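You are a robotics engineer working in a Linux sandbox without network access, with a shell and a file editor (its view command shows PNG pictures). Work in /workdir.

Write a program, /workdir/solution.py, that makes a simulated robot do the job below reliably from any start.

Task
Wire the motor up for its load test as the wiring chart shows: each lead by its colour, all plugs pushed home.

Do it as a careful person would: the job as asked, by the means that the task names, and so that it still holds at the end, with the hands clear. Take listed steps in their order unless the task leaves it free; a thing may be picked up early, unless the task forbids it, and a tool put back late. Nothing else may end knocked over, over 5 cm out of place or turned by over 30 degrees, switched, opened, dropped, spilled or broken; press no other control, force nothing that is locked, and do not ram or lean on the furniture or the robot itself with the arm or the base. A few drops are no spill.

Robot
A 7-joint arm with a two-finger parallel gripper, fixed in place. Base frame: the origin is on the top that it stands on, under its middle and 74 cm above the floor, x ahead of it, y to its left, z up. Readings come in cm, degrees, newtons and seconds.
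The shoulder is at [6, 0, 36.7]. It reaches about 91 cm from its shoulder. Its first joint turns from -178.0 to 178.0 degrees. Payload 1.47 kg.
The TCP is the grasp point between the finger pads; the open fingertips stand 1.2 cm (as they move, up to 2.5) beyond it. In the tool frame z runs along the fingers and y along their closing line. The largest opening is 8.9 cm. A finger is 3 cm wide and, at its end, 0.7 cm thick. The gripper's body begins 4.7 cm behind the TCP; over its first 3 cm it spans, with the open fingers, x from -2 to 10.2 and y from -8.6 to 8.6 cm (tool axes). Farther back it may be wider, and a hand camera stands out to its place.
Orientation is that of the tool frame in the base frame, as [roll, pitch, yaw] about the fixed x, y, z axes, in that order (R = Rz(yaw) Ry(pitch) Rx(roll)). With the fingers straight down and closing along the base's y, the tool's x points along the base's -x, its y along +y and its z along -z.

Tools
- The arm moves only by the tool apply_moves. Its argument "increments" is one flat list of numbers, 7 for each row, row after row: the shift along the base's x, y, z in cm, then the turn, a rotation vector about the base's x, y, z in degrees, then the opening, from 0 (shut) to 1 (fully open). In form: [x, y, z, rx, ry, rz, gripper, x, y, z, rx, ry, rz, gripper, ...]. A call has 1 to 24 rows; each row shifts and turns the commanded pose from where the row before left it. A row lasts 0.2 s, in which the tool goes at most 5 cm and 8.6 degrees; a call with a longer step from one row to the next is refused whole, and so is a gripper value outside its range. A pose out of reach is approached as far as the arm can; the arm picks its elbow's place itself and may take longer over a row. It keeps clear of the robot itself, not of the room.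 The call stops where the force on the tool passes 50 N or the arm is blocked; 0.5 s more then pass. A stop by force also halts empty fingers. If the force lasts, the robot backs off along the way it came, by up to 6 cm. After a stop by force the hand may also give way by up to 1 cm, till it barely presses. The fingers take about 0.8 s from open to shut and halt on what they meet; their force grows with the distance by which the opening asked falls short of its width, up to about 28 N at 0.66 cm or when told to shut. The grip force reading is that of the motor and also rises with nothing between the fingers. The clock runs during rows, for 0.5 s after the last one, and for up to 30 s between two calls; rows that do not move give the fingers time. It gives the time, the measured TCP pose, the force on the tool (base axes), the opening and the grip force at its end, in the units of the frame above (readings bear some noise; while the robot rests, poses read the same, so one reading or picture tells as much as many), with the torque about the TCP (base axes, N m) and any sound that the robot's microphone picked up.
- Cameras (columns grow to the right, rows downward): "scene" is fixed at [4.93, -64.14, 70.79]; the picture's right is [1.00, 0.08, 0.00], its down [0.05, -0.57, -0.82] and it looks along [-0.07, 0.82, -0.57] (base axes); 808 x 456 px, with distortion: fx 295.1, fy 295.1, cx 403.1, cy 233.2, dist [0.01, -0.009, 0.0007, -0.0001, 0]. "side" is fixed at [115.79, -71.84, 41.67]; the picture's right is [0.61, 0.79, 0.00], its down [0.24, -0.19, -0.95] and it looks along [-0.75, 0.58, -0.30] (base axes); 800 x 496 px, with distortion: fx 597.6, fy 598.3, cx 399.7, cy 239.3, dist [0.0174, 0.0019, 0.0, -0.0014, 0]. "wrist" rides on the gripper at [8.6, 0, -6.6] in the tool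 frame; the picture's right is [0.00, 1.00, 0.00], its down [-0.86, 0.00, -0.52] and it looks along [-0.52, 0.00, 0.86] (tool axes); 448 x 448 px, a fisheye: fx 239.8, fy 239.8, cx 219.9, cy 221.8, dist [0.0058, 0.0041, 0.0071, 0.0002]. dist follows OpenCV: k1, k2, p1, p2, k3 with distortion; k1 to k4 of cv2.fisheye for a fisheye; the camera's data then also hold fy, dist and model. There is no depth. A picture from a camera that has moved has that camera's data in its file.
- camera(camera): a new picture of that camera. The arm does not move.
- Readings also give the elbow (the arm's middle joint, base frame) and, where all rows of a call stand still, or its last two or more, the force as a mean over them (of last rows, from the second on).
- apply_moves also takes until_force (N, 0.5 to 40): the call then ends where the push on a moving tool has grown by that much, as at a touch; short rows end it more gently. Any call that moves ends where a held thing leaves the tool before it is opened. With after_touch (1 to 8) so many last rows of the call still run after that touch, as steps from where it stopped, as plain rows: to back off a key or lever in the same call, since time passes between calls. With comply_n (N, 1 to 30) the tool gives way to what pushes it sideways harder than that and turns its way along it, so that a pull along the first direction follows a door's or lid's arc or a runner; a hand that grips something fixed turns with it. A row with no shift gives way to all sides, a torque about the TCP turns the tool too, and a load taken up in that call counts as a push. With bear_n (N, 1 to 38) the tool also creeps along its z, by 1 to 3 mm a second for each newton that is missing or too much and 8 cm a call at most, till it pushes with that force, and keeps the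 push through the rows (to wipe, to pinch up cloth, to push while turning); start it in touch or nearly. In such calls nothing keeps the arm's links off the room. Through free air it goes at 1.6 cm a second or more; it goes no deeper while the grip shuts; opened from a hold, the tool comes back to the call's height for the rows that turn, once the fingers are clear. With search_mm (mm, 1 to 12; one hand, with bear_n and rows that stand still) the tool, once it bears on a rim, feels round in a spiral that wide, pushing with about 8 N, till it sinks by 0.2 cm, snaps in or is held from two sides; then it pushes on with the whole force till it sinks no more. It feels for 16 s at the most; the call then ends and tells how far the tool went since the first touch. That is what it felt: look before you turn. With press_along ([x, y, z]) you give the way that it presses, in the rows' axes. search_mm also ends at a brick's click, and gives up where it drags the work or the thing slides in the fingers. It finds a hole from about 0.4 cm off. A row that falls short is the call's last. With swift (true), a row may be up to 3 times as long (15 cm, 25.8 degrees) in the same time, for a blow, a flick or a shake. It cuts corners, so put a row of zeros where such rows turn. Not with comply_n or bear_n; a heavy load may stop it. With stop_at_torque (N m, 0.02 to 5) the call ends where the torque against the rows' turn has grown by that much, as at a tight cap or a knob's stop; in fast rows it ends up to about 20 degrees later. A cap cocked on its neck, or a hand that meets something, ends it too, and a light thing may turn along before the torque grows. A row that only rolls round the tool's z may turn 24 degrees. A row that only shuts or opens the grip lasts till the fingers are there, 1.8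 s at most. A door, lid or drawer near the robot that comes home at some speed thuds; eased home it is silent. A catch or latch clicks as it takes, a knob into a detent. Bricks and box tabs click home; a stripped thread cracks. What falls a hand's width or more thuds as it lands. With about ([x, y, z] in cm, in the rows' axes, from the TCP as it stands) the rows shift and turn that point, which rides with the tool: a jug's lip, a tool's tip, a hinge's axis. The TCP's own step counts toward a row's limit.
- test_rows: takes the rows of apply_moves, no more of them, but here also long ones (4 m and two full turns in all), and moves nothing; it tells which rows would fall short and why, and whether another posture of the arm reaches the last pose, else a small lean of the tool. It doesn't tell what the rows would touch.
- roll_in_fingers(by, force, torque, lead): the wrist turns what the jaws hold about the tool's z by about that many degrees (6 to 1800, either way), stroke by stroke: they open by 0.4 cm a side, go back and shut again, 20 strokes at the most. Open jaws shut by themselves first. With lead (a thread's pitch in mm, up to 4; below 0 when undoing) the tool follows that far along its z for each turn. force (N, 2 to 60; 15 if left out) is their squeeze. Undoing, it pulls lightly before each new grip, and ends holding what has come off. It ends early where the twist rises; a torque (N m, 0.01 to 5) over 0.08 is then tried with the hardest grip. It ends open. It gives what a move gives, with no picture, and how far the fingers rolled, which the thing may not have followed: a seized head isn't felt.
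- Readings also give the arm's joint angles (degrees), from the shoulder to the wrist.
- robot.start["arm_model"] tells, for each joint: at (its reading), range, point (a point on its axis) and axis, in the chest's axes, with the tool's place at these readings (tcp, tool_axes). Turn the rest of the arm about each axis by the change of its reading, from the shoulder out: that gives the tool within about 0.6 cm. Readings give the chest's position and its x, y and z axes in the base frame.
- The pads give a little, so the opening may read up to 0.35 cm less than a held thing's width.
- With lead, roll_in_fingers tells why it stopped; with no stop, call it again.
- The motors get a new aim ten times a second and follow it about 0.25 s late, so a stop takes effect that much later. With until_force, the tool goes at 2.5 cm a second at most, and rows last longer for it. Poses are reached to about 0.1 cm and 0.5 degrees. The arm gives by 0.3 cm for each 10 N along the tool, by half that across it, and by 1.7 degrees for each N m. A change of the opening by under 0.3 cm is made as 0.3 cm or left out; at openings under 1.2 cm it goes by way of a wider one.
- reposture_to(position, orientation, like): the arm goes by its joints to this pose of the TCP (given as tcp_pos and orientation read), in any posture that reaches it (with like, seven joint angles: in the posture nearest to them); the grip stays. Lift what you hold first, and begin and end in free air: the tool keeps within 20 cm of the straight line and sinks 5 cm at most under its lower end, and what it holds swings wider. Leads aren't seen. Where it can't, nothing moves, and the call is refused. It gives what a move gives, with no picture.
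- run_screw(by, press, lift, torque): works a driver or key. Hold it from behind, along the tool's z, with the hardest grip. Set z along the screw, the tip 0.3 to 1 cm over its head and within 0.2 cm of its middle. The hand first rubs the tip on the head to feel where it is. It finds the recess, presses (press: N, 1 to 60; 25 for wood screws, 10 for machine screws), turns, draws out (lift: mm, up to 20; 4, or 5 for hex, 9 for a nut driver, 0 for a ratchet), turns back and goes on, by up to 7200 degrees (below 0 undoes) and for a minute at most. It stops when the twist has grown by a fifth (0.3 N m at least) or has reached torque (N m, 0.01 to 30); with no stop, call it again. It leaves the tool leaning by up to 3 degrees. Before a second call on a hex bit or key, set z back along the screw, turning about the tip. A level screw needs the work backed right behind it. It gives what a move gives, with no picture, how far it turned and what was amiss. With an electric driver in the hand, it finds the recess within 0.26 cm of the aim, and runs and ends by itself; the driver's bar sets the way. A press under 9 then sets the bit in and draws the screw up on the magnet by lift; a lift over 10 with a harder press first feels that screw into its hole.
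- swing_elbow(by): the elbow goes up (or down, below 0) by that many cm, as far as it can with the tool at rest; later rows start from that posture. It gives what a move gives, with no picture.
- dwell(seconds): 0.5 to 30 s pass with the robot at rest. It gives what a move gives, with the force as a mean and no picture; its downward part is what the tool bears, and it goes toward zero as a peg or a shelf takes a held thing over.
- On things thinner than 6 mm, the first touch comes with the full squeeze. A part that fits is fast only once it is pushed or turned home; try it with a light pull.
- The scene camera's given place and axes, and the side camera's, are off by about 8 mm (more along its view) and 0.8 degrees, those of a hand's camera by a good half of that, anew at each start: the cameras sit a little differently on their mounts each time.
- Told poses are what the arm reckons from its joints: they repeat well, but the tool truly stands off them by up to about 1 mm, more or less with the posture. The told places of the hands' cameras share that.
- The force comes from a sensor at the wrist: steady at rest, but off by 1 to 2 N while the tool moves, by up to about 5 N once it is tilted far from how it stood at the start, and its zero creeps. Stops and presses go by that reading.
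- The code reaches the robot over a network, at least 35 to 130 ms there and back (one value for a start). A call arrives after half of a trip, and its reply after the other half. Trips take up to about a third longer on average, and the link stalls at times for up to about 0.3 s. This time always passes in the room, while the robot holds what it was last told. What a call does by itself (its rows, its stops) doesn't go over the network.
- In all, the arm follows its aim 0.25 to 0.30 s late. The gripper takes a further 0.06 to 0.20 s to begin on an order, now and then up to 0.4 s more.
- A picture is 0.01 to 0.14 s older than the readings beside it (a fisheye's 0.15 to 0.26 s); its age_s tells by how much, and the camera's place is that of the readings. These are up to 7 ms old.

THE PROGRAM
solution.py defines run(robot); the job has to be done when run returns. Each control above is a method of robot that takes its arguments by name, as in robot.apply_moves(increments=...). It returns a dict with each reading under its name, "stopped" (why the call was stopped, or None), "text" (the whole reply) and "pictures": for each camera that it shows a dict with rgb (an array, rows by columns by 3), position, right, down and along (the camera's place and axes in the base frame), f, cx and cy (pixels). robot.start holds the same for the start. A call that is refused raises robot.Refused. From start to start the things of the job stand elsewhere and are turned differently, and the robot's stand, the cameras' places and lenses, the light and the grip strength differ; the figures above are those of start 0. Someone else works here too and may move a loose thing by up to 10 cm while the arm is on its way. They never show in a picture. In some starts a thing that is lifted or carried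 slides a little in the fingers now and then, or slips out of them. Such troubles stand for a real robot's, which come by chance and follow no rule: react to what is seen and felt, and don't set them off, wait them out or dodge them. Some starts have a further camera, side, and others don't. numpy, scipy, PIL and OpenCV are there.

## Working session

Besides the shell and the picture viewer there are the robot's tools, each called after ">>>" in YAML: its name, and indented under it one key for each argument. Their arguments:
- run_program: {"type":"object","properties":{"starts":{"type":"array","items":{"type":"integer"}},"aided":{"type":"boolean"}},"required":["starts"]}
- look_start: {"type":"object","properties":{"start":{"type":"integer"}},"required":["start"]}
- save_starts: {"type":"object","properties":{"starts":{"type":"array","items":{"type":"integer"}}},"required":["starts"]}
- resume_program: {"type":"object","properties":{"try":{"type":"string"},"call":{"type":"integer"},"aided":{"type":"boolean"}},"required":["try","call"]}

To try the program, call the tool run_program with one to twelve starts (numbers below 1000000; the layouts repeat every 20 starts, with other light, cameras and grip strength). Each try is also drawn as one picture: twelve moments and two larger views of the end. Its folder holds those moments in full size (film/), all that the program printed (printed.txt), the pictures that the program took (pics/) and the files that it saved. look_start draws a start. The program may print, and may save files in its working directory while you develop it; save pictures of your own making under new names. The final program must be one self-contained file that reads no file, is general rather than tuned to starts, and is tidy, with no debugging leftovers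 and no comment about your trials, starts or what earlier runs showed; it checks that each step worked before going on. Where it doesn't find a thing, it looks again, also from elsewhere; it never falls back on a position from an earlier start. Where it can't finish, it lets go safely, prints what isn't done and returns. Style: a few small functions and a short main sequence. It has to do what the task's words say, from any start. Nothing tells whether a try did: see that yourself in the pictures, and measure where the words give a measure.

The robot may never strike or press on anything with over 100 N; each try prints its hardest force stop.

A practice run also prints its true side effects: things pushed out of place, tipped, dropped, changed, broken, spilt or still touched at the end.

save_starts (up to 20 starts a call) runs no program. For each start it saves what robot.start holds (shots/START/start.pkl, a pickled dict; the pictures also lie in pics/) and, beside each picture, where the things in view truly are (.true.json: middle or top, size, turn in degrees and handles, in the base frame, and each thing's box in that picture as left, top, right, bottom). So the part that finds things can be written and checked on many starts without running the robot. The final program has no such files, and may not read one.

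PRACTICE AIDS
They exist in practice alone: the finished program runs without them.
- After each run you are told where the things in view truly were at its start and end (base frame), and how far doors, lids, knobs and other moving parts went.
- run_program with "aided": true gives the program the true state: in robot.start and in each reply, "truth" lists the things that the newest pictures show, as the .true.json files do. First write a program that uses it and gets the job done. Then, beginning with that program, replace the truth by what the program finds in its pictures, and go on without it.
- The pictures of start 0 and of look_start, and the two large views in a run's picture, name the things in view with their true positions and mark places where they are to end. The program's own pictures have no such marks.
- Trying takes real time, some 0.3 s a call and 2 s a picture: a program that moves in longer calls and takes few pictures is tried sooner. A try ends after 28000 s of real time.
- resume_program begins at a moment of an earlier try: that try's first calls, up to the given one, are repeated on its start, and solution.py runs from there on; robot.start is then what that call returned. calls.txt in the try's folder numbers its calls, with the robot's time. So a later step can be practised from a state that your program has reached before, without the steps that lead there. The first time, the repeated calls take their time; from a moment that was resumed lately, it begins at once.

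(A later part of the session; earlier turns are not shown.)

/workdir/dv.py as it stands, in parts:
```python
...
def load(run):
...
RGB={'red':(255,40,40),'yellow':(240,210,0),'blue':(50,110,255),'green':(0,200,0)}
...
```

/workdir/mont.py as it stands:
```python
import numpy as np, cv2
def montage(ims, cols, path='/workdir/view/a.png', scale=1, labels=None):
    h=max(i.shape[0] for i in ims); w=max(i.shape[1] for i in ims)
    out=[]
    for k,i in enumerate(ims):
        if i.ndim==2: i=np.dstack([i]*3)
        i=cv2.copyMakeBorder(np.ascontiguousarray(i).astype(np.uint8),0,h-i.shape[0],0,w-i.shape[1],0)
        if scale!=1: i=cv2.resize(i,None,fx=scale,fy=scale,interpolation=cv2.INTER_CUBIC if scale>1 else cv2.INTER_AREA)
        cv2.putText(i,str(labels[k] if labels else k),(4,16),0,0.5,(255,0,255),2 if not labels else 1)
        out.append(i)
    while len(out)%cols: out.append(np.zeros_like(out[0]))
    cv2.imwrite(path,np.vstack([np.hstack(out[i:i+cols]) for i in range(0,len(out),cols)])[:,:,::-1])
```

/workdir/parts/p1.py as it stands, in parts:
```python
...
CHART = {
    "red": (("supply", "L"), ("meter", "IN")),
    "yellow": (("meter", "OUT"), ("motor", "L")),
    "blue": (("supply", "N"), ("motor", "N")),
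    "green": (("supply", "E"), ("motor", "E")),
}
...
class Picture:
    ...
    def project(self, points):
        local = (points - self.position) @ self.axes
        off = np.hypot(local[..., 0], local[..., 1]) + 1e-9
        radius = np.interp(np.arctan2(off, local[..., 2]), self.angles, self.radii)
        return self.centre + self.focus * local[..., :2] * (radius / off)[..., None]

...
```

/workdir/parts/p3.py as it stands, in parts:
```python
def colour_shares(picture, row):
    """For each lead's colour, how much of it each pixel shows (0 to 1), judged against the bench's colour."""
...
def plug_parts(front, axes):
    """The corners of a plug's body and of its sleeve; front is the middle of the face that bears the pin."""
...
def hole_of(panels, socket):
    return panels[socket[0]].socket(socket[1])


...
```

>>> run_program:
  starts: [0,1,2,3,4,5]
  aided: true

```text
start 0: the program ran to its end; ended at 1555 s after 874 calls; force stops 0; side effects: none; picture: runs/015_start0/film.png
truly, at the start (base frame, cm): red test lead middle [33.2, -12.0, 0.3]; red test plug middle [18.9, -7.8, 0.7], turned 175.0 degrees; red test plug middle [47.5, -16.2, 0.7], turned 125.0 degrees; yellow test lead middle [70.2, -17.7, 0.6]; yellow test plug middle [58.9, -25.6, 0.7], turned 51.0 degrees; yellow test plug middle [84.6, -14.8, 0.7], turned 157.0 degrees; blue test lead middle [55.0, -15.1, 0.3]; blue test plug middle [26.2, -9.1, 0.7], turned 139.0 degrees; blue test plug middle [83.6, -20.8, 0.7], turned -159.0 degrees; green test lead middle [42.8, -20.8, 0.3]; green test plug middle [9.4, -26.7, 0.7], turned -155.0 degrees; green test plug middle [76.2, -14.8, 0.7], turned 14.0 degrees
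truly, at the end (base frame, cm): red test lead middle [40.7, -16.1, 3.7]; red test plug middle [35.8, -7.8, 4.2], turned 23.0 degrees; red test plug middle [46.8, -7.8, 4.2], turned 1.0 degrees; yellow test lead middle [60.0, -16.9, 1.8]; yellow test plug middle [53.2, -7.8, 4.2], turned 5.0 degrees; yellow test plug middle [66.9, -28.7, 0.7], turned -63.0 degrees; blue test lead middle [54.4, -16.9, 0.3]; blue test plug middle [26.2, -9.1, 0.7], turned -171.0 degrees; blue test plug middle [83.0, -20.6, 0.7], turned 163.0 degrees; green test lead middle [42.3, -21.8, 0.3]; green test plug middle [9.4, -26.7, 0.7], turned -103.0 degrees; green test plug middle [74.4, -21.1, 0.7], turned 14.0 degrees

start 1: the program ran to its end; ended at 1615 s after 826 calls; force stops 0; side effects: none; picture: runs/015_start1/film.png
truly, at the start (base frame, cm): red test lead middle [37.4, -15.2, 0.5]; red test plug middle [23.0, -18.6, 0.7], turned 43.0 degrees; red test plug middle [51.6, -10.6, 0.7], turned 50.0 degrees; yellow test lead middle [55.3, -17.4, 0.5]; yellow test plug middle [40.5, -19.5, 0.7], turned 5.0 degrees; yellow test plug middle [70.0, -15.4, 0.8], turned 93.0 degrees; blue test lead middle [54.6, -19.7, 0.3]; blue test plug middle [25.7, -14.2, 0.7], turned -128.0 degrees; blue test plug middle [83.4, -25.3, 0.7], turned 94.0 degrees; green test lead middle [48.9, -21.1, 0.3]; green test plug middle [15.7, -27.8, 0.7], turned 158.0 degrees; green test plug middle [82.1, -14.4, 0.7], turned 131.0 degrees
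truly, at the end (base frame, cm): red test lead middle [2.6, -23.9, 0.9]; red test plug middle [-12.5, -24.2, -0.1], turned -90.0 degrees; red test plug middle [17.6, -22.2, 0.7], turned 98.0 degrees; yellow test lead middle [59.4, -16.1, 3.2]; yellow test plug middle [53.2, -7.8, 4.2], turned 82.0 degrees; yellow test plug middle [64.2, -7.8, 4.2], turned 0.0 degrees; blue test lead middle [41.0, -21.3, 0.3]; blue test plug middle [11.8, -25.2, 0.7], turned -169.0 degrees; blue test plug middle [70.6, -23.1, 0.7], turned 180.0 degrees; green test lead middle [48.9, -21.2, 0.3]; green test plug middle [15.7, -27.8, 0.7], turned -112.0 degrees; green test plug middle [82.1, -14.4, 0.7], turned 150.0 degrees

start 2: the program ran to its end; ended at 1270 s after 724 calls; force stops 0; side effects: none; picture: runs/015_start2/film.png
truly, at the start (base frame, cm): red test lead middle [28.2, -10.9, 0.3]; red test plug middle [20.5, 1.8, 0.7], turned 118.0 degrees; red test plug middle [36.3, -23.4, 0.7], turned 88.0 degrees; yellow test lead middle [41.8, -39.9, 0.5]; yellow test plug middle [30.3, -30.5, 0.7], turned -36.0 degrees; yellow test plug middle [52.8, -50.0, 0.7], turned -160.0 degrees; blue test lead middle [42.3, -31.7, 0.3]; blue test plug middle [22.3, -10.2, 0.7], turned 140.0 degrees; blue test plug middle [62.3, -53.2, 0.7], turned 118.0 degrees; green test lead middle [38.5, -37.1, 0.3]; green test plug middle [17.1, -10.8, 0.7], turned 163.0 degrees; green test plug middle [60.0, -63.3, 0.7], turned 156.0 degrees
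truly, at the end (base frame, cm): red test lead middle [28.2, -10.9, 0.3]; red test plug middle [20.5, 1.8, 0.7], turned 118.0 degrees; red test plug middle [36.3, -23.4, 0.7], turned 88.0 degrees; yellow test lead middle [34.8, -36.6, 1.6]; yellow test plug middle [46.2, -29.0, 4.2], turned -9.0 degrees; yellow test plug middle [32.7, -47.0, 0.7], turned -152.0 degrees; blue test lead middle [42.3, -31.7, 0.3]; blue test plug middle [22.3, -10.2, 0.7], turned 140.0 degrees; blue test plug middle [62.3, -53.2, 0.7], turned 118.0 degrees; green test lead middle [38.4, -37.3, 0.3]; green test plug middle [17.1, -10.8, 0.7], turned -50.0 degrees; green test plug middle [60.1, -63.4, 0.7], turned -175.0 degrees

start 3: the program ran to its end; ended at 1338 s after 676 calls; force stops 0; side effects: none; picture: runs/015_start3/film.png
truly, at the start (base frame, cm): red test lead middle [26.5, -11.1, 0.3]; red test plug middle [20.9, 2.7, 0.7], turned 127.0 degrees; red test plug middle [32.2, -24.9, 0.7], turned 71.0 degrees; yellow test lead middle [48.9, -38.7, 0.3]; yellow test plug middle [39.4, -27.2, 0.7], turned 165.0 degrees; yellow test plug middle [58.3, -50.2, 0.7], turned 117.0 degrees; blue test lead middle [33.3, -34.3, 0.3]; blue test plug middle [17.1, -10.0, 0.7], turned 78.0 degrees; blue test plug middle [49.7, -57.0, 0.7], turned -136.0 degrees; green test lead middle [36.4, -39.9, 0.3]; green test plug middle [12.2, -16.0, 0.7], turned 141.0 degrees; green test plug middle [60.5, -63.6, 0.7], turned 179.0 degrees
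truly, at the end (base frame, cm): red test lead middle [31.1, -24.8, 3.1]; red test plug middle [33.9, -16.7, 4.2], turned 3.0 degrees; red test plug middle [41.7, -24.5, 4.2], turned 164.0 degrees; yellow test lead middle [49.2, -49.7, 0.5]; yellow test plug middle [38.5, -39.5, 0.7], turned -7.0 degrees; yellow test plug middle [62.7, -53.3, 0.7], turned -85.0 degrees; blue test lead middle [37.6, -36.2, 1.5]; blue test plug middle [30.5, -13.3, 4.2], turned 40.0 degrees; blue test plug middle [57.4, -40.1, 4.2], turned -83.0 degrees; green test lead middle [35.9, -36.7, 0.8]; green test plug middle [27.1, -9.9, 4.2], turned 63.0 degrees; green test plug middle [58.5, -61.5, 0.7], turned -166.0 degrees

start 4: the program ran to its end; ended at 1680 s after 926 calls; force stops 0; side effects: none; picture: runs/015_start4/film.png
truly, at the start (base frame, cm): red test lead middle [32.3, -21.1, 0.3]; red test plug middle [17.6, -23.0, 0.7], turned -158.0 degrees; red test plug middle [47.1, -19.1, 0.7], turned 147.0 degrees; yellow test lead middle [69.4, -23.1, 0.3]; yellow test plug middle [54.5, -24.8, 0.7], turned -137.0 degrees; yellow test plug middle [84.1, -21.4, 0.7], turned 174.0 degrees; blue test lead middle [47.6, -22.7, 0.3]; blue test plug middle [18.9, -28.9, 0.7], turned -162.0 degrees; blue test plug middle [76.3, -16.5, 0.7], turned 174.0 degrees; green test lead middle [38.3, -33.2, 0.3]; green test plug middle [4.4, -32.0, 0.7], turned -149.0 degrees; green test plug middle [72.2, -34.4, 0.7], turned -159.0 degrees
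truly, at the end (base frame, cm): red test lead middle [42.7, -17.1, 4.2]; red test plug middle [35.8, -12.9, 4.2], turned 178.0 degrees; red test plug middle [46.8, -12.8, 4.2], turned 180.0 degrees; yellow test lead middle [59.8, -21.0, 3.4]; yellow test plug middle [53.2, -12.8, 4.2], turned 134.0 degrees; yellow test plug middle [64.2, -12.8, 4.2], turned -158.0 degrees; blue test lead middle [39.3, -22.8, 0.8]; blue test plug middle [31.0, -12.8, 4.2], turned -158.0 degrees; blue test plug middle [60.6, -20.1, 0.7], turned 119.0 degrees; green test lead middle [49.9, -25.4, 1.2]; green test plug middle [26.2, -12.8, 4.2], turned 93.0 degrees; green test plug middle [73.8, -12.8, 4.2], turned -20.0 degrees

start 5: the program ran to its end; ended at 1639 s after 865 calls; force stops 0; side effects: none; picture: runs/015_start5/film.png
truly, at the start (base frame, cm): red test lead middle [37.8, -25.7, 0.5]; red test plug middle [24.0, -20.4, 0.7], turned -22.0 degrees; red test plug middle [52.1, -28.0, 0.7], turned 10.0 degrees; yellow test lead middle [69.3, -14.8, 0.4]; yellow test plug middle [54.9, -19.4, 0.7], turned 167.0 degrees; yellow test plug middle [83.4, -10.5, 0.7], turned 151.0 degrees; blue test lead middle [52.7, -31.4, 0.3]; blue test plug middle [23.3, -31.4, 0.7], turned -168.0 degrees; blue test plug middle [82.1, -31.4, 0.7], turned 167.0 degrees; green test lead middle [39.9, -25.7, 0.3]; green test plug middle [6.1, -26.9, 0.7], turned 127.0 degrees; green test plug middle [73.8, -25.7, 0.7], turned -113.0 degrees
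truly, at the end (base frame, cm): red test lead middle [41.5, -20.7, 2.8]; red test plug middle [35.8, -12.8, 4.2], turned -3.0 degrees; red test plug middle [46.8, -12.8, 4.2], turned 69.0 degrees; yellow test lead middle [62.9, -24.7, 2.9]; yellow test plug middle [54.7, -23.6, 0.9], turned 35.0 degrees; yellow test plug middle [64.2, -12.8, 4.2], turned -172.0 degrees; blue test lead middle [51.3, -25.3, 2.0]; blue test plug middle [31.0, -12.8, 4.2], turned 61.0 degrees; blue test plug middle [69.0, -12.8, 4.2], turned -160.0 degrees; green test lead middle [32.9, -24.0, 0.5]; green test plug middle [5.7, -27.0, 0.7], turned -98.0 degrees; green test plug middle [54.9, -30.3, 0.7], turned 121.0 degrees
```

```bash
cd /workdir && cat summ.py steps.py dv.py; python summ.py 015; grep -v "push\|poke" runs/015_start0/dbg.txt | cut -c1-170 | head -150
```

```text
import sys,glob,re,collections
for d in sorted(glob.glob(f'/workdir/runs/{sys.argv[1]}_start*'),key=lambda d:int(d.split('start')[1])):
    try: L=open(d+'/dbg.txt').read().split('\n')
    except Exception as e: print(d,e); continue
    out=[]
    for l in L:
        if 'GRIP' in l:
            w=l.split(); out.append(w[2][0].upper() if w[3]=='plug_in' else w[2][0]+('~' if w[3]=='rake' else ''))
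        elif 'poke' in l: out[-1]+='.'
        elif 'TROUBLE' in l:
            t='!'+l.split(']')[0][1:]+':'+l.split('TROUBLE')[1].strip()[:60]
            if out and out[-1].split(':')[-1]==t.split(':')[-1]: continue
            out.append(t)
        elif 'END' in l or 'NOTE' in l or 'cpu' in l: out.append(l[:90])
    print(d.split('/')[-1],' '.join(out))
import sys
from dv import *
def steps(run,sel=None,cols=3,scale=0.5):
    LOG,KEEP,panels,pics=load(run)
    ims=[];lab=[]
    for i,(n,plugged,g) in enumerate(KEEP['steps']):
        if sel and i not in sel: continue
        ps=[p for p in pics if p.n<=n][-3:]
        b=Bench(panels,ps,plugged)
        im,px=draw_bench(b,panels['meter'])
        for name,p in panels.items():
            cv2.polylines(im,[px([p.point(-p.width/2,0),p.point(p.width/2,0)])],False,(255,255,255),2)
        for name,label in plugged: cv2.circle(im,tuple(px(panels[name].socket(label)).tolist()),7,(255,255,255),-1)
        if g:
            cv2.circle(im,tuple(px(g[1]).tolist()),12,(255,0,255),3)
            if g[3]: cv2.arrowedLine(im,tuple(px(g[1]).tolist()),tuple(px(g[3][0]).tolist()),(255,0,255),2)
        ims.append(im);lab.append(f'{i} @{n}')
    montage(ims,cols,scale=scale,labels=lab)
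if __name__=='__main__':
    steps(sys.argv[1],[int(a) for a in sys.argv[2:]] or None)
import pickle,time,glob,os
for f in ('p1','p2','p3','p4'):
    if os.path.exists(f'/workdir/parts/{f}.py'): exec(compile(open(f'/workdir/parts/{f}.py').read(),f,'exec'))
from mont import *
def dbg(*a): pass
def load(run):
    LOG,KEEP=pickle.load(open(f'/workdir/runs/{run}/log.pkl','rb'))
    panels={n:Panel(n,*v) for n,v in KEEP['panels'].items()} if 'panels' in KEEP else None
    pics=[]
    for n,name,k,r in LOG:
        if name=='camera' and 'wrist' in r['pictures']:
            p=Picture(r['pictures']['wrist'],KEEP.get('mount',np.zeros(6))); p.n=n; p.truth=r.get('truth'); p.last=last; pics.append(p)
        elif 'tcp_pos' in r: last=r
    return LOG,KEEP,panels,pics
RGB={'red':(255,40,40),'yellow':(240,210,0),'blue':(50,110,255),'green':(0,200,0)}
def draw_bench(b,row,k=0.7):
    im=np.tensordot(b.shares,np.array(list(RGB.values())),1).clip(0,255).astype(np.uint8)
    im=np.ascontiguousarray(cv2.copyMakeBorder(im,30,4,0,0,0,value=(60,60,60)))
    def px(p):
        l=(np.asarray(p)-row.middle)@row.axes
        return np.stack([(-l[...,1]+56)/CELL,(-l[...,0]-0.6)/CELL+30],-1).astype(np.int32)
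    cv2.polylines(im,[px([[14,23,0],[14,-13.5,0],[-14,-13.5,0]])],False,(128,128,128))
    for r in (24,70): cv2.polylines(im,[px(SHOULDER+r*heading(np.arange(-120,30,3)))],False,(80,80,80))
    for c in RGB:
        for f,y in b.plugs[c]:
            cv2.arrowedLine(im,tuple(px(f-3.2*heading(y)).tolist()),tuple(px(f+1.6*heading(y)).tolist()),(255,255,255),1,tipLength=.2)
    return im,px
015_start0 [40] NOTE refused [71.7, -16.74, 19.91] it found no way there; nothing moved r r R. R. y [202] NOTE short [('meter', 'IN')] y [250] NOTE short [('meter', 'IN')] Y. [316] NOTE short [('meter', 'OUT')] [343] NOTE short [('meter', 'OUT')] [370] NOTE short [('meter', 'OUT')] [397] NOTE short [('meter', 'OUT')] [424] NOTE short [('meter', 'OUT')] [451] NOTE short [('meter', 'OUT')] [478] NOTE short [('meter', 'OUT')] [505] NOTE short [('meter', 'OUT')] [531] NOTE short [('meter', 'OUT')] [558] NOTE short [('meter', 'OUT')] [585] NOTE short [('meter', 'OUT')] [612] NOTE short [('meter', 'OUT')] [639] NOTE short [('meter', 'OUT')] [666] NOTE short [('meter', 'OUT')] [693] NOTE short [('meter', 'OUT')] [720] NOTE short [('meter', 'OUT')] [747] NOTE short [('meter', 'OUT')] [774] NOTE short [('meter', 'OUT')] [801] NOTE short [('meter', 'OUT')] [828] NOTE short [('meter', 'OUT')] [855] NOTE short [('meter', 'OUT')] [873] END 3 cpu 98
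015_start1 [40] NOTE refused [72.85, -15.77, 19.99] it found no way there; nothing moved r r r r r [148] NOTE refused [14.73, -21.67, 19.97] it found no way there; nothing moved r r R !224:the lead is caught r [237] NOTE refused [6.64, -23.83, 20.03] it found no way there; nothing moved !246:the lead is caught r !268:the lead is caught r [281] NOTE refused [6.66, -23.62, 20.15] it found no way there; nothing moved !290:the lead is caught y y Y. [385] NOTE short [('meter', 'OUT')] Y. [453] NOTE short [('meter', 'OUT')] [480] NOTE short [('meter', 'OUT')] [507] NOTE short [('meter', 'OUT')] [534] NOTE short [('meter', 'OUT')] [561] NOTE short [('meter', 'OUT')] [588] NOTE short [('meter', 'OUT')] [615] NOTE short [('meter', 'OUT')] [642] NOTE short [('meter', 'OUT')] [669] NOTE short [('meter', 'OUT')] [696] NOTE short [('meter', 'OUT')] [723] NOTE short [('meter', 'OUT')] [750] NOTE short [('meter', 'OUT')] [777] NOTE short [('meter', 'OUT')] [804] NOTE short [('meter', 'OUT')] [822] END 2 cpu 146
015_start2 [40] NOTE refused [54.07, -48.72, 20.01] it found no way there; nothing moved y y y Y. [164] NOTE short [('meter', 'OUT')] [185] NOTE short [('meter', 'OUT')] [206] NOTE short [('meter', 'OUT')] [227] NOTE short [('meter', 'OUT')] [248] NOTE short [('meter', 'OUT')] [269] NOTE short [('meter', 'OUT')] [297] NOTE short [('meter', 'OUT')] [318] NOTE short [('meter', 'OUT')] [338] NOTE short [('meter', 'OUT')] [359] NOTE short [('meter', 'OUT')] [386] NOTE short [('meter', 'OUT')] [407] NOTE short [('meter', 'OUT')] [428] NOTE short [('meter', 'OUT')] [452] NOTE short [('meter', 'OUT')] [473] NOTE short [('meter', 'OUT')] [494] NOTE short [('meter', 'OUT')] [515] NOTE short [('meter', 'OUT')] [536] NOTE short [('meter', 'OUT')] [557] NOTE short [('meter', 'OUT')] [578] NOTE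 short [('meter', 'OUT')] [599] NOTE short [('meter', 'OUT')] [620] NOTE short [('meter', 'OUT')] [641] NOTE short [('meter', 'OUT')] [662] NOTE short [('meter', 'OUT')] [683] NOTE short [('meter', 'OUT')] [704] NOTE short [('meter', 'OUT')] [723] END 1 cpu 81
015_start3 [40] NOTE refused [54.75, -48.27, 19.98] it found no way there; nothing moved r y y y R. R. b [247] NOTE short [('meter', 'IN')] B. B. g [373] NOTE short [('meter', 'IN')] G. [437] NOTE short [('supply', 'E')] g~ [474] NOTE short [('supply', 'N')] !478:the fingers did not get all the way down [488] NOTE short [('supply', 'N')] !492:the fingers did not get all the way down [502] NOTE short [('supply', 'N')] !506:the fingers did not get all the way down [516] NOTE short [('supply', 'N')] !520:the fingers did not get all the way down [530] NOTE short [('supply', 'N'), ('motor', 'N')] !534:the fingers did not get all the way down [544] NOTE short [('supply', 'N'), ('motor', 'N')] !548:the fingers did not get all the way down [558] NOTE short [('supply', 'N'), ('motor', 'N')] !562:the fingers did not get all the way down [572] NOTE short [('supply', 'N')] !576:the fingers did not get all the way down [586] NOTE short [('supply', 'N'), ('motor', 'N')] !590:the fingers did not get all the way down [600] NOTE short [('supply', 'N')] !604:the fingers did not get all the way down [614] NOTE short [('supply', 'N'), ('motor', 'N')] !618:the fingers did not get all the way down [628] NOTE short [('supply', 'N')] !632:the fingers did not get all the way down [642] NOTE short [('supply', 'N')] !646:the fingers did not get all the way down [656] NOTE short [('supply', 'N')] !660:the fingers did not get all the way down [670] NOTE short [('supply', 'N')] !674:the fingers did not get all the way down [675] END 5 cpu 118
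015_start4 [45] NOTE refused [73.08, -20.59, 20.09] it found no way there; nothing moved R. r !112:the lead is caught [115] NOTE hooked [34.2, -21.04, 8.45] [1.8, 2.3, -2.4] [118] NOTE hooked [34.09, -21.15, 5.87] [2.8, 3.9, -2.2] r r [165] NOTE hooked [29.83, -19.2, 8.58] [3.3, -0.1, -2.0] [168] NOTE hooked [29.71, -19.18, 10.36] [3.2, 0.5, -2.5] y Y. Y. [282] NOTE short [('meter', 'OUT')] [309] NOTE short [('meter', 'OUT')] [336] NOTE short [('meter', 'OUT')] [363] NOTE short [('meter', 'OUT')] [390] NOTE short [('meter', 'OUT')] r r r~ !465:the fingers did not get all the way down G. r r !542:the fingers did not get all the way down R.... G. b B. [725] NOTE short [('supply', 'N'), ('motor', 'E')] [749] NOTE short [('meter', 'OUT'), ('supply', 'N'), ('motor', 'E')] [776] NOTE short [('meter', 'OUT'), ('motor', 'E')] [803] NOTE short [('motor', 'E')] [831] NOTE short [('supply', 'N'), ('motor', 'E')] [855] NOTE short [('supply', 'N'), ('motor', 'E')] [879] NOTE short [('meter', 'OUT'), ('supply', 'N'), ('motor', 'E')] [906] NOTE short [('motor', 'E')] [925] END 7 cpu 110
015_start5 [45] NOTE refused [71.81, -22.09, 20.02] it found no way there; nothing moved r r R. R. b b y y y y y y Y. y Y !435:the fingers missed the lead B. [483] NOTE short [('supply', 'N')] [510] NOTE short [('supply', 'N')] Y !547:the fingers missed the lead b B. B. [660] NOTE short [('supply', 'N')] [686] NOTE short [('supply', 'N')] [713] NOTE short [('supply', 'N')] [740] NOTE short [('supply', 'N')] b g b B. [864] END 4 cpu 141
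[40] NOTE refused [71.7, -16.74, 19.91] it found no way there; nothing moved
[59] GRIP red drag ('meter', 'IN') cost 1.68 [42.77, -14.53, 0.5] [-26.72, -0.0, 0.0] n 0
[64] aim cable [0.03, 0.06, 0.0]
[66] down [-0.01, -0.0, 0.05] [0.5, 0.7, 0.5] [-129.9, -63.2, 117.3, 134.3, 87.9, 52.3, 129.7]
[67] gap 0.32
[81] GRIP red drag ('supply', 'L') cost 1.59 [25.21, -17.79, 0.5] [188.07, -0.0, 0.0] n 0
[86] aim cable [-0.02, -0.06, 0.0]
[88] down [-0.08, 0.02, 0.03] [0.1, 0.3, 0.2] [-43.5, 21.0, 1.9, 166.6, 5.1, -7.5, -55.0]
[89] gap 0.32
[103] GRIP red plug_in ('supply', 'L') cost 0.12 [21.95, -12.47, 0.5] [126.23, 17.0, 0.0] n 0
[108] aim red [-0.05, 0.06, 0.0, -0.06, 0.0] misfit 0.01
[110] down [-0.05, 0.01, -0.08] [0.1, 0.0, -0.1] [-37.6, 17.6, -0.7, 163.3, 17.7, 16.6, -1.9]
[111] gap 1.32
[117] held [-0.0, -0.03, 0.17, 0.0, 2.1] rise 0.23 misfit 0.01
[141]   seen ('supply', 'L') [-0.07, -0.03, 0.0, -0.08, -0.02] 0.02
[141] GRIP red plug_in ('meter', 'IN') cost 0.11 [42.59, -18.3, 0.5] [75.5, 17.0, 0.0] n 1
[146] aim red [0.28, -0.05, 0.0, 0.96, -0.0] misfit 0.03
[148] down [0.02, -0.01, 0.0] [0.4, -0.1, -0.1] [-40.4, 31.8, 8.5, 132.5, 28.7, 24.6, 43.5]
[149] gap 1.32
[155] held [-0.0, 0.0, 0.06, 0.0, 3.56] rise 0.16 misfit 0.01
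[180]   seen ('supply', 'L') [-0.08, -0.03, 0.0, -0.07, -0.01] 0.02
[180]   seen ('meter', 'IN') [-0.13, -0.01, -0.0, 0.07, -0.03] 0.02
[180]   seen ('supply', 'E') [0.18, -0.0, 0.0, 0.02, -0.0] 0.01
[180] GRIP yellow drag ('motor', 'L') cost 6.99 [61.74, -21.63, 0.5] [60.84, -0.0, 0.0] n 3
[185] aim cable [0.05, -0.11, 0.0]
[187] down [-0.05, -0.01, 0.0] [0.8, 0.6, 0.0] [-19.4, 51.6, -2.1, 93.4, 2.9, 35.0, 96.0]
[188] gap 0.29
[202]   seen ('supply', 'L') [-0.1, -0.04, 0.0, 0.3, -0.03] 0.02
[202]   seen ('meter', 'IN') [-0.49, -0.0, -0.0, -0.82, -0.1] 0.08
[202] NOTE short [('meter', 'IN')]
[206] down [0.07, 0.02, 0.03] [0.8, 0.3, 0.1] [-25.7, 26.3, 7.0, 132.5, 26.3, 29.4, 46.9]
[207] gap 1.32
[228]   seen ('supply', 'L') [-0.06, -0.03, 0.0, 0.1, -0.02] 0.02
[228]   seen ('meter', 'IN') [-0.12, -0.02, -0.0, 0.68, -0.03] 0.02
[228]   seen ('supply', 'E') [0.19, -0.0, 0.0, 0.02, -0.0] 0.01
[228] GRIP yellow drag ('motor', 'L') cost 4.55 [58.09, -23.03, 0.5] [30.59, -0.0, 0.0] n 3
[233] aim cable [-0.05, 0.1, 0.0]
[235] down [-0.01, 0.03, 0.08] [1.0, -0.4, -0.3] [-22.1, 47.3, -1.7, 102.1, 2.0, 30.6, 124.4]
[236] gap 0.29
[250]   seen ('supply', 'L') [-0.07, -0.04, 0.0, 0.15, -0.02] 0.02
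[250]   seen ('meter', 'IN') [-0.51, -0.01, -0.0, 0.56, -0.06] 0.07
[250]   seen ('supply', 'E') [0.24, -0.0, 0.0, 0.02, -0.0] 0.02
[250] NOTE short [('meter', 'IN')]
[254] down [-0.0, 0.06, -0.04] [1.0, -0.3, 0.0] [-25.4, 26.3, 6.7, 132.5, 27.2, 29.6, 46.0]
[255] gap 1.32
[276]   seen ('supply', 'L') [-0.09, -0.04, 0.0, 0.07, -0.02] 0.02
[276]   seen ('meter', 'IN') [-0.1, -0.01, -0.0, 0.56, -0.03] 0.01
[276]   seen ('supply', 'E') [0.18, -0.0, 0.0, 0.01, -0.0] 0.01
[276] GRIP yellow plug_in ('meter', 'OUT') cost 3.18 [33.28, -29.77, 0.5] [231.51, 17.0, 0.0] n 3
[281] aim yellow [0.06, 0.08, 0.0, 1.21, -0.0] misfit 0.01
[283] down [0.06, -0.01, 0.04] [1.5, -0.5, 0.0] [-32.7, 30.0, -11.2, 137.7, -45.8, 15.8, -50.5]
[284] gap 1.32
[290] held [0.0, 0.0, 0.04, 0.0, -0.57] rise 0.02 misfit 0.01
[316]   seen ('supply', 'L') [-0.08, -0.05, 0.0, 0.33, -0.04] 0.02
[316]   seen ('meter', 'IN') [-0.09, 0.0, -0.0, 0.5, -0.04] 0.02
[316]   seen ('meter', 'OUT') [-0.6, -0.03, -0.0, -0.05, -0.07] 0.09
[316] NOTE short [('meter', 'OUT')]
[320] down [-0.01, -0.04, -0.02] [1.4, -0.2, -0.3] [-23.9, 33.7, 7.0, 119.1, 21.6, 34.8, 53.5]
[321] gap 1.32
[343]   seen ('supply', 'L') [-0.08, -0.04, 0.0, 0.35, -0.02] 0.02
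[343]   seen ('meter', 'IN') [-0.09, -0.02, -0.0, 0.71, -0.03] 0.02
[343]   seen ('meter', 'OUT') [-0.67, -0.05, -0.0, 0.49, -0.06] 0.1
[343]   seen ('supply', 'E') [0.19, -0.0, 0.0, 0.01, -0.0] 0.01
[343] NOTE short [('meter', 'OUT')]
[347] down [0.02, 0.02, -0.04] [1.3, 0.1, -0.4] [-25.1, 33.9, 8.1, 119.0, 20.7, 34.7, 54.3]
[348] gap 1.32
[370]   seen ('supply', 'L') [-0.08, -0.04, 0.0, 0.29, -0.02] 0.02
[370]   seen ('meter', 'IN') [-0.13, -0.01, -0.0, 0.71, -0.03] 0.02
[370]   seen ('meter', 'OUT') [-0.67, -0.03, -0.0, -0.1, -0.06] 0.09
[370] NOTE short [('meter', 'OUT')]
[374] down [0.05, -0.05, 0.04] [1.4, 0.3, 0.1] [-24.5, 33.8, 7.4, 118.9, 21.3, 34.9, 54.0]
[375] gap 1.32
[397]   seen ('supply', 'L') [-0.06, -0.04, 0.0, 0.06, -0.01] 0.02
[397]   seen ('meter', 'IN') [-0.1, -0.01, -0.0, 0.69, -0.01] 0.02
[397]   seen ('meter', 'OUT') [-0.67, -0.04, -0.0, 0.04, -0.05] 0.11
[397] NOTE short [('meter', 'OUT')]
[401] down [0.04, -0.02, 0.0] [1.5, -0.2, 0.2] [-25.1, 33.9, 8.0, 118.9, 21.3, 34.9, 53.5]
[402] gap 1.32
[424]   seen ('supply', 'L') [-0.09, -0.04, 0.0, 0.29, -0.02] 0.02
[424]   seen ('meter', 'IN') [-0.09, -0.02, -0.0, 0.81, -0.03] 0.02
[424]   seen ('meter', 'OUT') [-0.7, -0.04, -0.0, 0.04, -0.05] 0.12
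[424] NOTE short [('meter', 'OUT')]
[428] down [0.02, -0.0, -0.05] [1.7, 0.4, -0.4] [-24.6, 33.8, 7.5, 119.1, 21.4, 34.5, 53.6]
[429] gap 1.32
[451]   seen ('supply', 'L') [-0.07, -0.04, 0.0, 0.06, -0.01] 0.02
[451]   seen ('meter', 'IN') [-0.11, -0.02, -0.0, 0.97, -0.03] 0.02
[451]   seen ('meter', 'OUT') [-0.63, -0.04, -0.0, 0.44, -0.08] 0.1
[451]   seen ('supply', 'E') [0.33, -0.0, 0.0, 0.09, -0.0] 0.05
[451] NOTE short [('meter', 'OUT')]
[455] down [-0.04, 0.03, 0.0] [1.7, 0.3, 0.0] [-24.1, 33.5, 7.2, 119.5, 21.8, 34.4, 53.3]
[456] gap 1.32
[478]   seen ('supply', 'L') [-0.07, -0.04, 0.0, 0.14, -0.03] 0.02
[478]   seen ('meter', 'IN') [-0.09, -0.01, -0.0, 0.56, -0.03] 0.02
[478]   seen ('meter', 'OUT') [-0.65, -0.04, -0.0, -0.02, -0.06] 0.1
[478] NOTE short [('meter', 'OUT')]
[482] down [0.01, 0.0, -0.01] [2.2, -0.3, -0.1] [-23.8, 33.5, 7.0, 119.5, 21.7, 34.1, 53.9]
[483] gap 1.32
[505]   seen ('supply', 'L') [-0.09, -0.03, 0.0, -0.01, -0.02] 0.02
[505]   seen ('meter', 'IN') [-0.07, -0.02, -0.0, 0.64, -0.03] 0.02
[505]   seen ('meter', 'OUT') [-0.64, -0.03, -0.0, -0.37, -0.06] 0.1
[505]   seen ('supply', 'E') [0.19, -0.0, 0.0, 0.02, -0.0] 0.01
[505] NOTE short [('meter', 'OUT')]
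[509] down [0.02, -0.03, -0.06] [1.9, -0.1, 0.1] [-24.3, 33.7, 7.3, 119.3, 21.8, 34.3, 53.1]
[510] gap 1.32
[531]   seen ('supply', 'L') [-0.08, -0.04, 0.0, 0.36, -0.02] 0.02
[531]   seen ('meter', 'IN') [-0.09, -0.01, -0.0, 0.66, -0.03] 0.02
[531]   seen ('meter', 'OUT') [-0.61, -0.03, -0.0, -0.75, -0.06] 0.09
[531]   seen ('supply', 'E') [0.3, -0.0, 0.0, 0.08, -0.0] 0.04
[531] NOTE short [('meter', 'OUT')]
[535] down [-0.01, 0.03, -0.04] [1.9, 0.2, 0.3] [-23.7, 33.6, 6.9, 119.3, 21.9, 34.4, 53.6]
[536] gap 1.32
[558]   seen ('supply', 'L') [-0.1, -0.04, 0.0, 0.06, -0.02] 0.02
[558]   seen ('meter', 'IN') [-0.09, -0.01, -0.0, 0.59, -0.03] 0.01
[558]   seen ('meter', 'OUT') [-0.62, -0.02, -0.0, -0.18, -0.06] 0.09
[558]   seen ('supply', 'E') [0.18, -0.0, 0.0, 0.04, -0.0] 0.02
[558] NOTE short [('meter', 'OUT')]
[562] down [-0.11, 0.02, 0.0] [1.8, 0.1, 0.3] [-25.4, 33.8, 8.4, 119.2, 20.2, 34.8, 54.4]
[563] gap 1.32
[585]   seen ('supply', 'L') [-0.07, -0.04, 0.0, 0.07, -0.01] 0.02
[585]   seen ('meter', 'IN') [-0.1, -0.02, -0.0, 0.85, -0.03] 0.02
[585]   seen ('meter', 'OUT') [-0.68, -0.04, -0.0, 0.13, -0.06] 0.11
[585]   seen ('supply', 'E') [0.2, -0.0, 0.0, 0.02, -0.0] 0.02
[585] NOTE short [('meter', 'OUT')]
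[589] down [0.03, 0.07, 0.01] [2.0, 0.3, 0.3] [-25.6, 33.8, 8.6, 119.2, 20.8, 34.5, 53.7]
[590] gap 1.32
[612]   seen ('supply', 'L') [-0.07, -0.04, 0.0, -0.08, -0.0] 0.02
[612]   seen ('meter', 'IN') [-0.14, -0.02, -0.0, 0.86, -0.03] 0.02
[612]   seen ('meter', 'OUT') [-0.73, -0.04, -0.0, 0.2, -0.07] 0.11
[612]   seen ('supply', 'E') [0.18, -0.0, 0.0, 0.01, -0.0] 0.01
[612] NOTE short [('meter', 'OUT')]
[616] down [0.05, -0.02, -0.05] [2.0, 0.2, 0.1] [-24.3, 34.0, 7.1, 118.5, 21.9, 35.5, 53.3]
[617] gap 1.32
[639]   seen ('supply', 'L') [-0.09, -0.04, 0.0, 0.07, -0.02] 0.02
[639]   seen ('meter', 'IN') [-0.11, -0.01, -0.0, 0.96, -0.03] 0.02
[639]   seen ('meter', 'OUT') [-0.64, -0.05, -0.0, 0.49, -0.07] 0.1
[639]   seen ('supply', 'E') [0.18, -0.0, 0.0, 0.01, -0.0] 0.01
[639] NOTE short [('meter', 'OUT')]
[643] down [0.03, 0.02, -0.05] [2.0, 0.3, 0.4] [-24.3, 33.7, 7.3, 119.2, 21.7, 34.6, 53.3]
[644] gap 1.32
[666]   seen ('supply', 'L') [-0.08, -0.03, 0.0, 0.09, -0.02] 0.02
[666]   seen ('meter', 'IN') [-0.09, -0.01, -0.0, 0.57, -0.04] 0.02
[666]   seen ('meter', 'OUT') [-0.72, -0.04, -0.0, 0.0, -0.05] 0.12
[666]   seen ('supply', 'E') [0.21, -0.0, 0.0, 0.02, -0.0] 0.02
[666] NOTE short [('meter', 'OUT')]
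[670] down [0.03, 0.01, 0.04] [2.5, -0.1, 0.4] [-24.7, 33.8, 7.5, 119.0, 21.9, 35.0, 53.0]
[671] gap 1.32
[693]   seen ('supply', 'L') [-0.1, -0.05, 0.0, 0.23, -0.02] 0.02
[693]   seen ('meter', 'IN') [-0.07, -0.01, -0.0, 0.55, -0.03] 0.01
[693]   seen ('meter', 'OUT') [-0.58, -0.04, -0.0, 0.11, -0.07] 0.09
[693] NOTE short [('meter', 'OUT')]
```

```bash
cd /workdir && cat mont.py && cat > t8.py <<'E'
import sys
from dv import *
run,n=sys.argv[1],int(sys.argv[2])
LOG,KEEP,panels,pics=load(run)
ps=[p for p in pics if p.n<=n][-3:]
ims=[]
for p in ps:
    im=cv2.resize(p.data['rgb'].copy(),None,fx=2,fy=2,interpolation=cv2.INTER_CUBIC)
    for c,ss in CHART.items():
        for s in ss:
            h=hole_of(panels,s)
            q=p.project(plug_parts(h,panels[s[0]].axes)[0])*2+0.5
            cv2.polylines(im,[q[ConvexHull(q).vertices].astype(np.int32)],True,(255,0,255),1)
    ims.append(im[:640])
    print(p.position, p.last['tcp_pos'])
montage(ims,2,scale=0.9)
E
python t8.py 015_start0 343
```

```text
import numpy as np, cv2
def montage(ims, cols, path='/workdir/view/a.png', scale=1, labels=None):
    h=max(i.shape[0] for i in ims); w=max(i.shape[1] for i in ims)
    out=[]
    for k,i in enumerate(ims):
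        if i.ndim==2: i=np.dstack([i]*3)
        i=cv2.copyMakeBorder(np.ascontiguousarray(i).astype(np.uint8),0,h-i.shape[0],0,w-i.shape[1],0)
        if scale!=1: i=cv2.resize(i,None,fx=scale,fy=scale,interpolation=cv2.INTER_CUBIC if scale>1 else cv2.INTER_AREA)
        cv2.putText(i,str(labels[k] if labels else k),(4,16),0,0.5,(255,0,255),2 if not labels else 1)
        out.append(i)
    while len(out)%cols: out.append(np.zeros_like(out[0]))
    cv2.imwrite(path,np.vstack([np.hstack(out[i:i+cols]) for i in range(0,len(out),cols)])[:,:,::-1])
[ 48.82579542 -20.32634713  27.99797227] [49.0, -13.0, 20.06]
[ 69.77637789 -20.33691612  28.04684009] [69.98, -13.01, 20.11]
[ 27.35610349 -20.52753768  28.05708281] [27.53, -13.22, 20.1]
```

View /workdir/view/a.png

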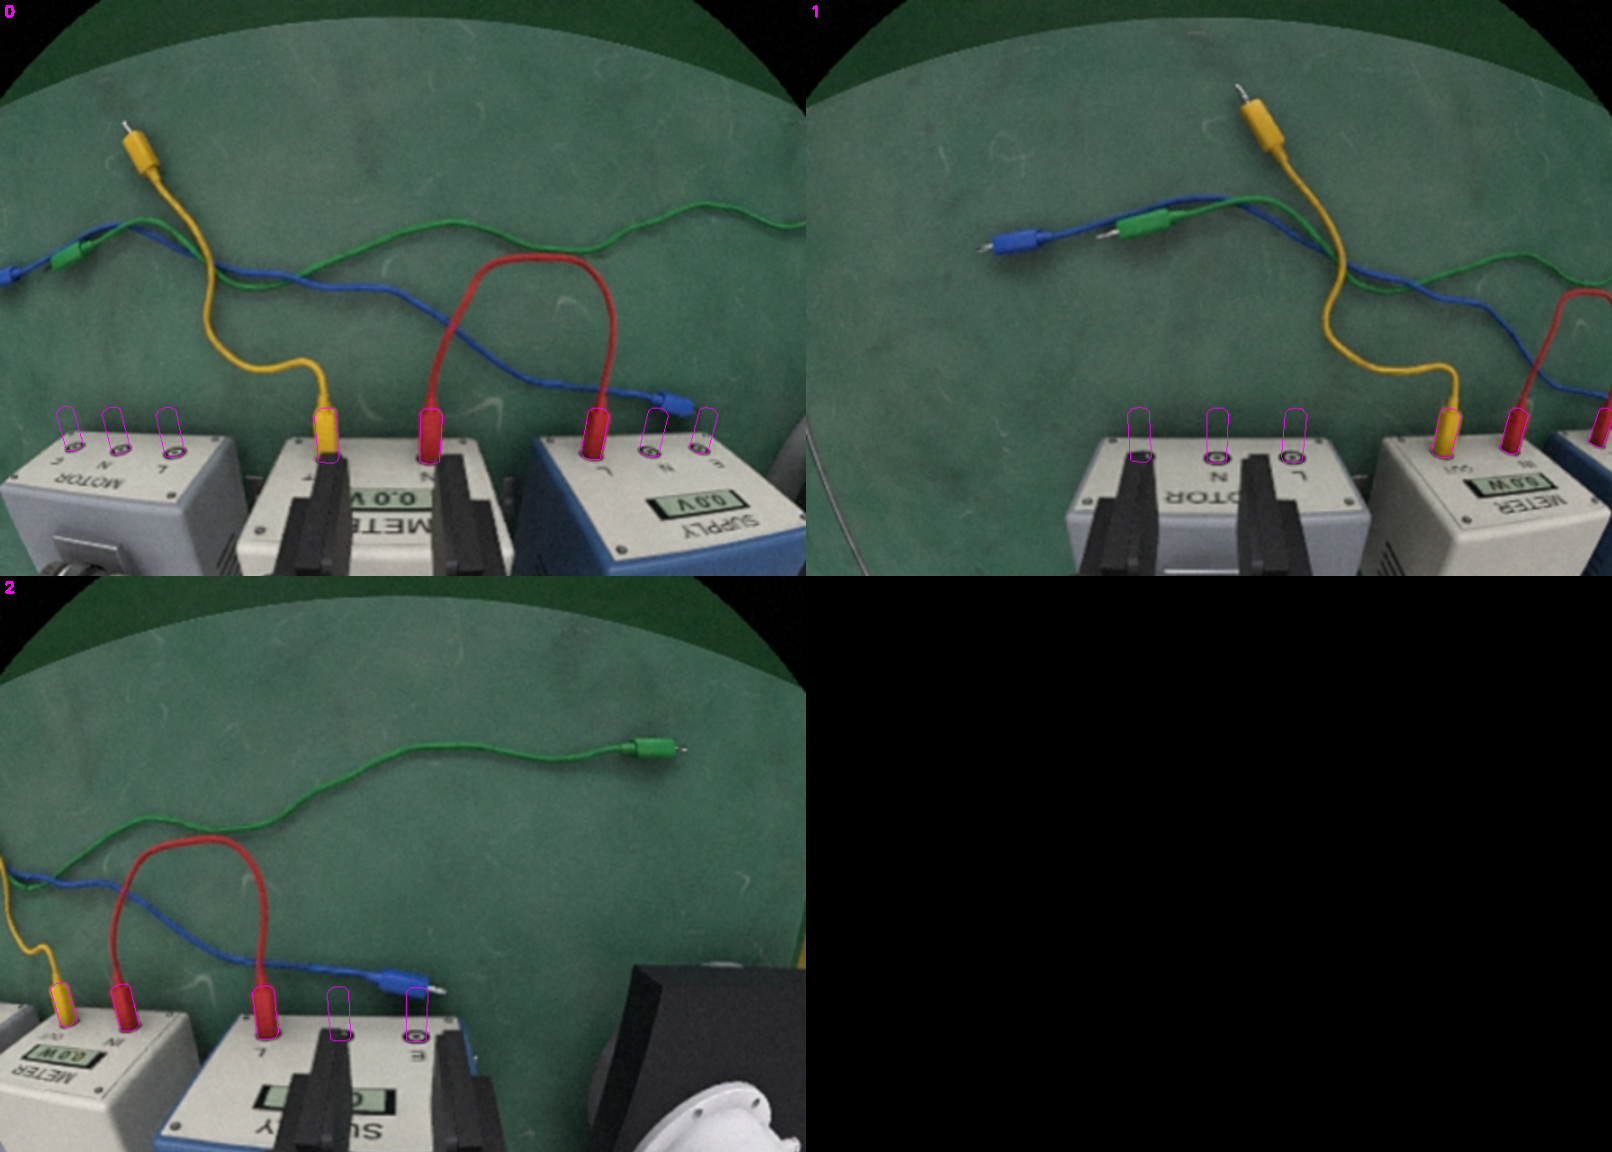

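```bash
cd /workdir && cat > t9.py <<'E'
import sys
from dv import *
ims=[]
for run,n in (('015_start0',343),('015_start3',530),('015_start4',879),('015_start5',740)):
    LOG,KEEP,panels,pics=load(run)
    ps=[p for p in pics if p.n<=n][-3:]
    p=min(ps,key=lambda p:np.linalg.norm(p.position-panels['supply'].middle))
    sh=colour_shares(p,panels['meter'])
    im=np.tensordot(np.dstack(list(sh.values())),np.array(list(RGB.values())),1).clip(0,255)
    ims+=[p.data['rgb'][120:320,60:390],im[120:320,60:390]]
montage(ims,2,scale=2)
E
python t9.py; cp view/a.png view/b.png; python steps.py 015_start1 0 1 2 3 4 5 6 7 8 9 10 11
```

```text
(no output)
```

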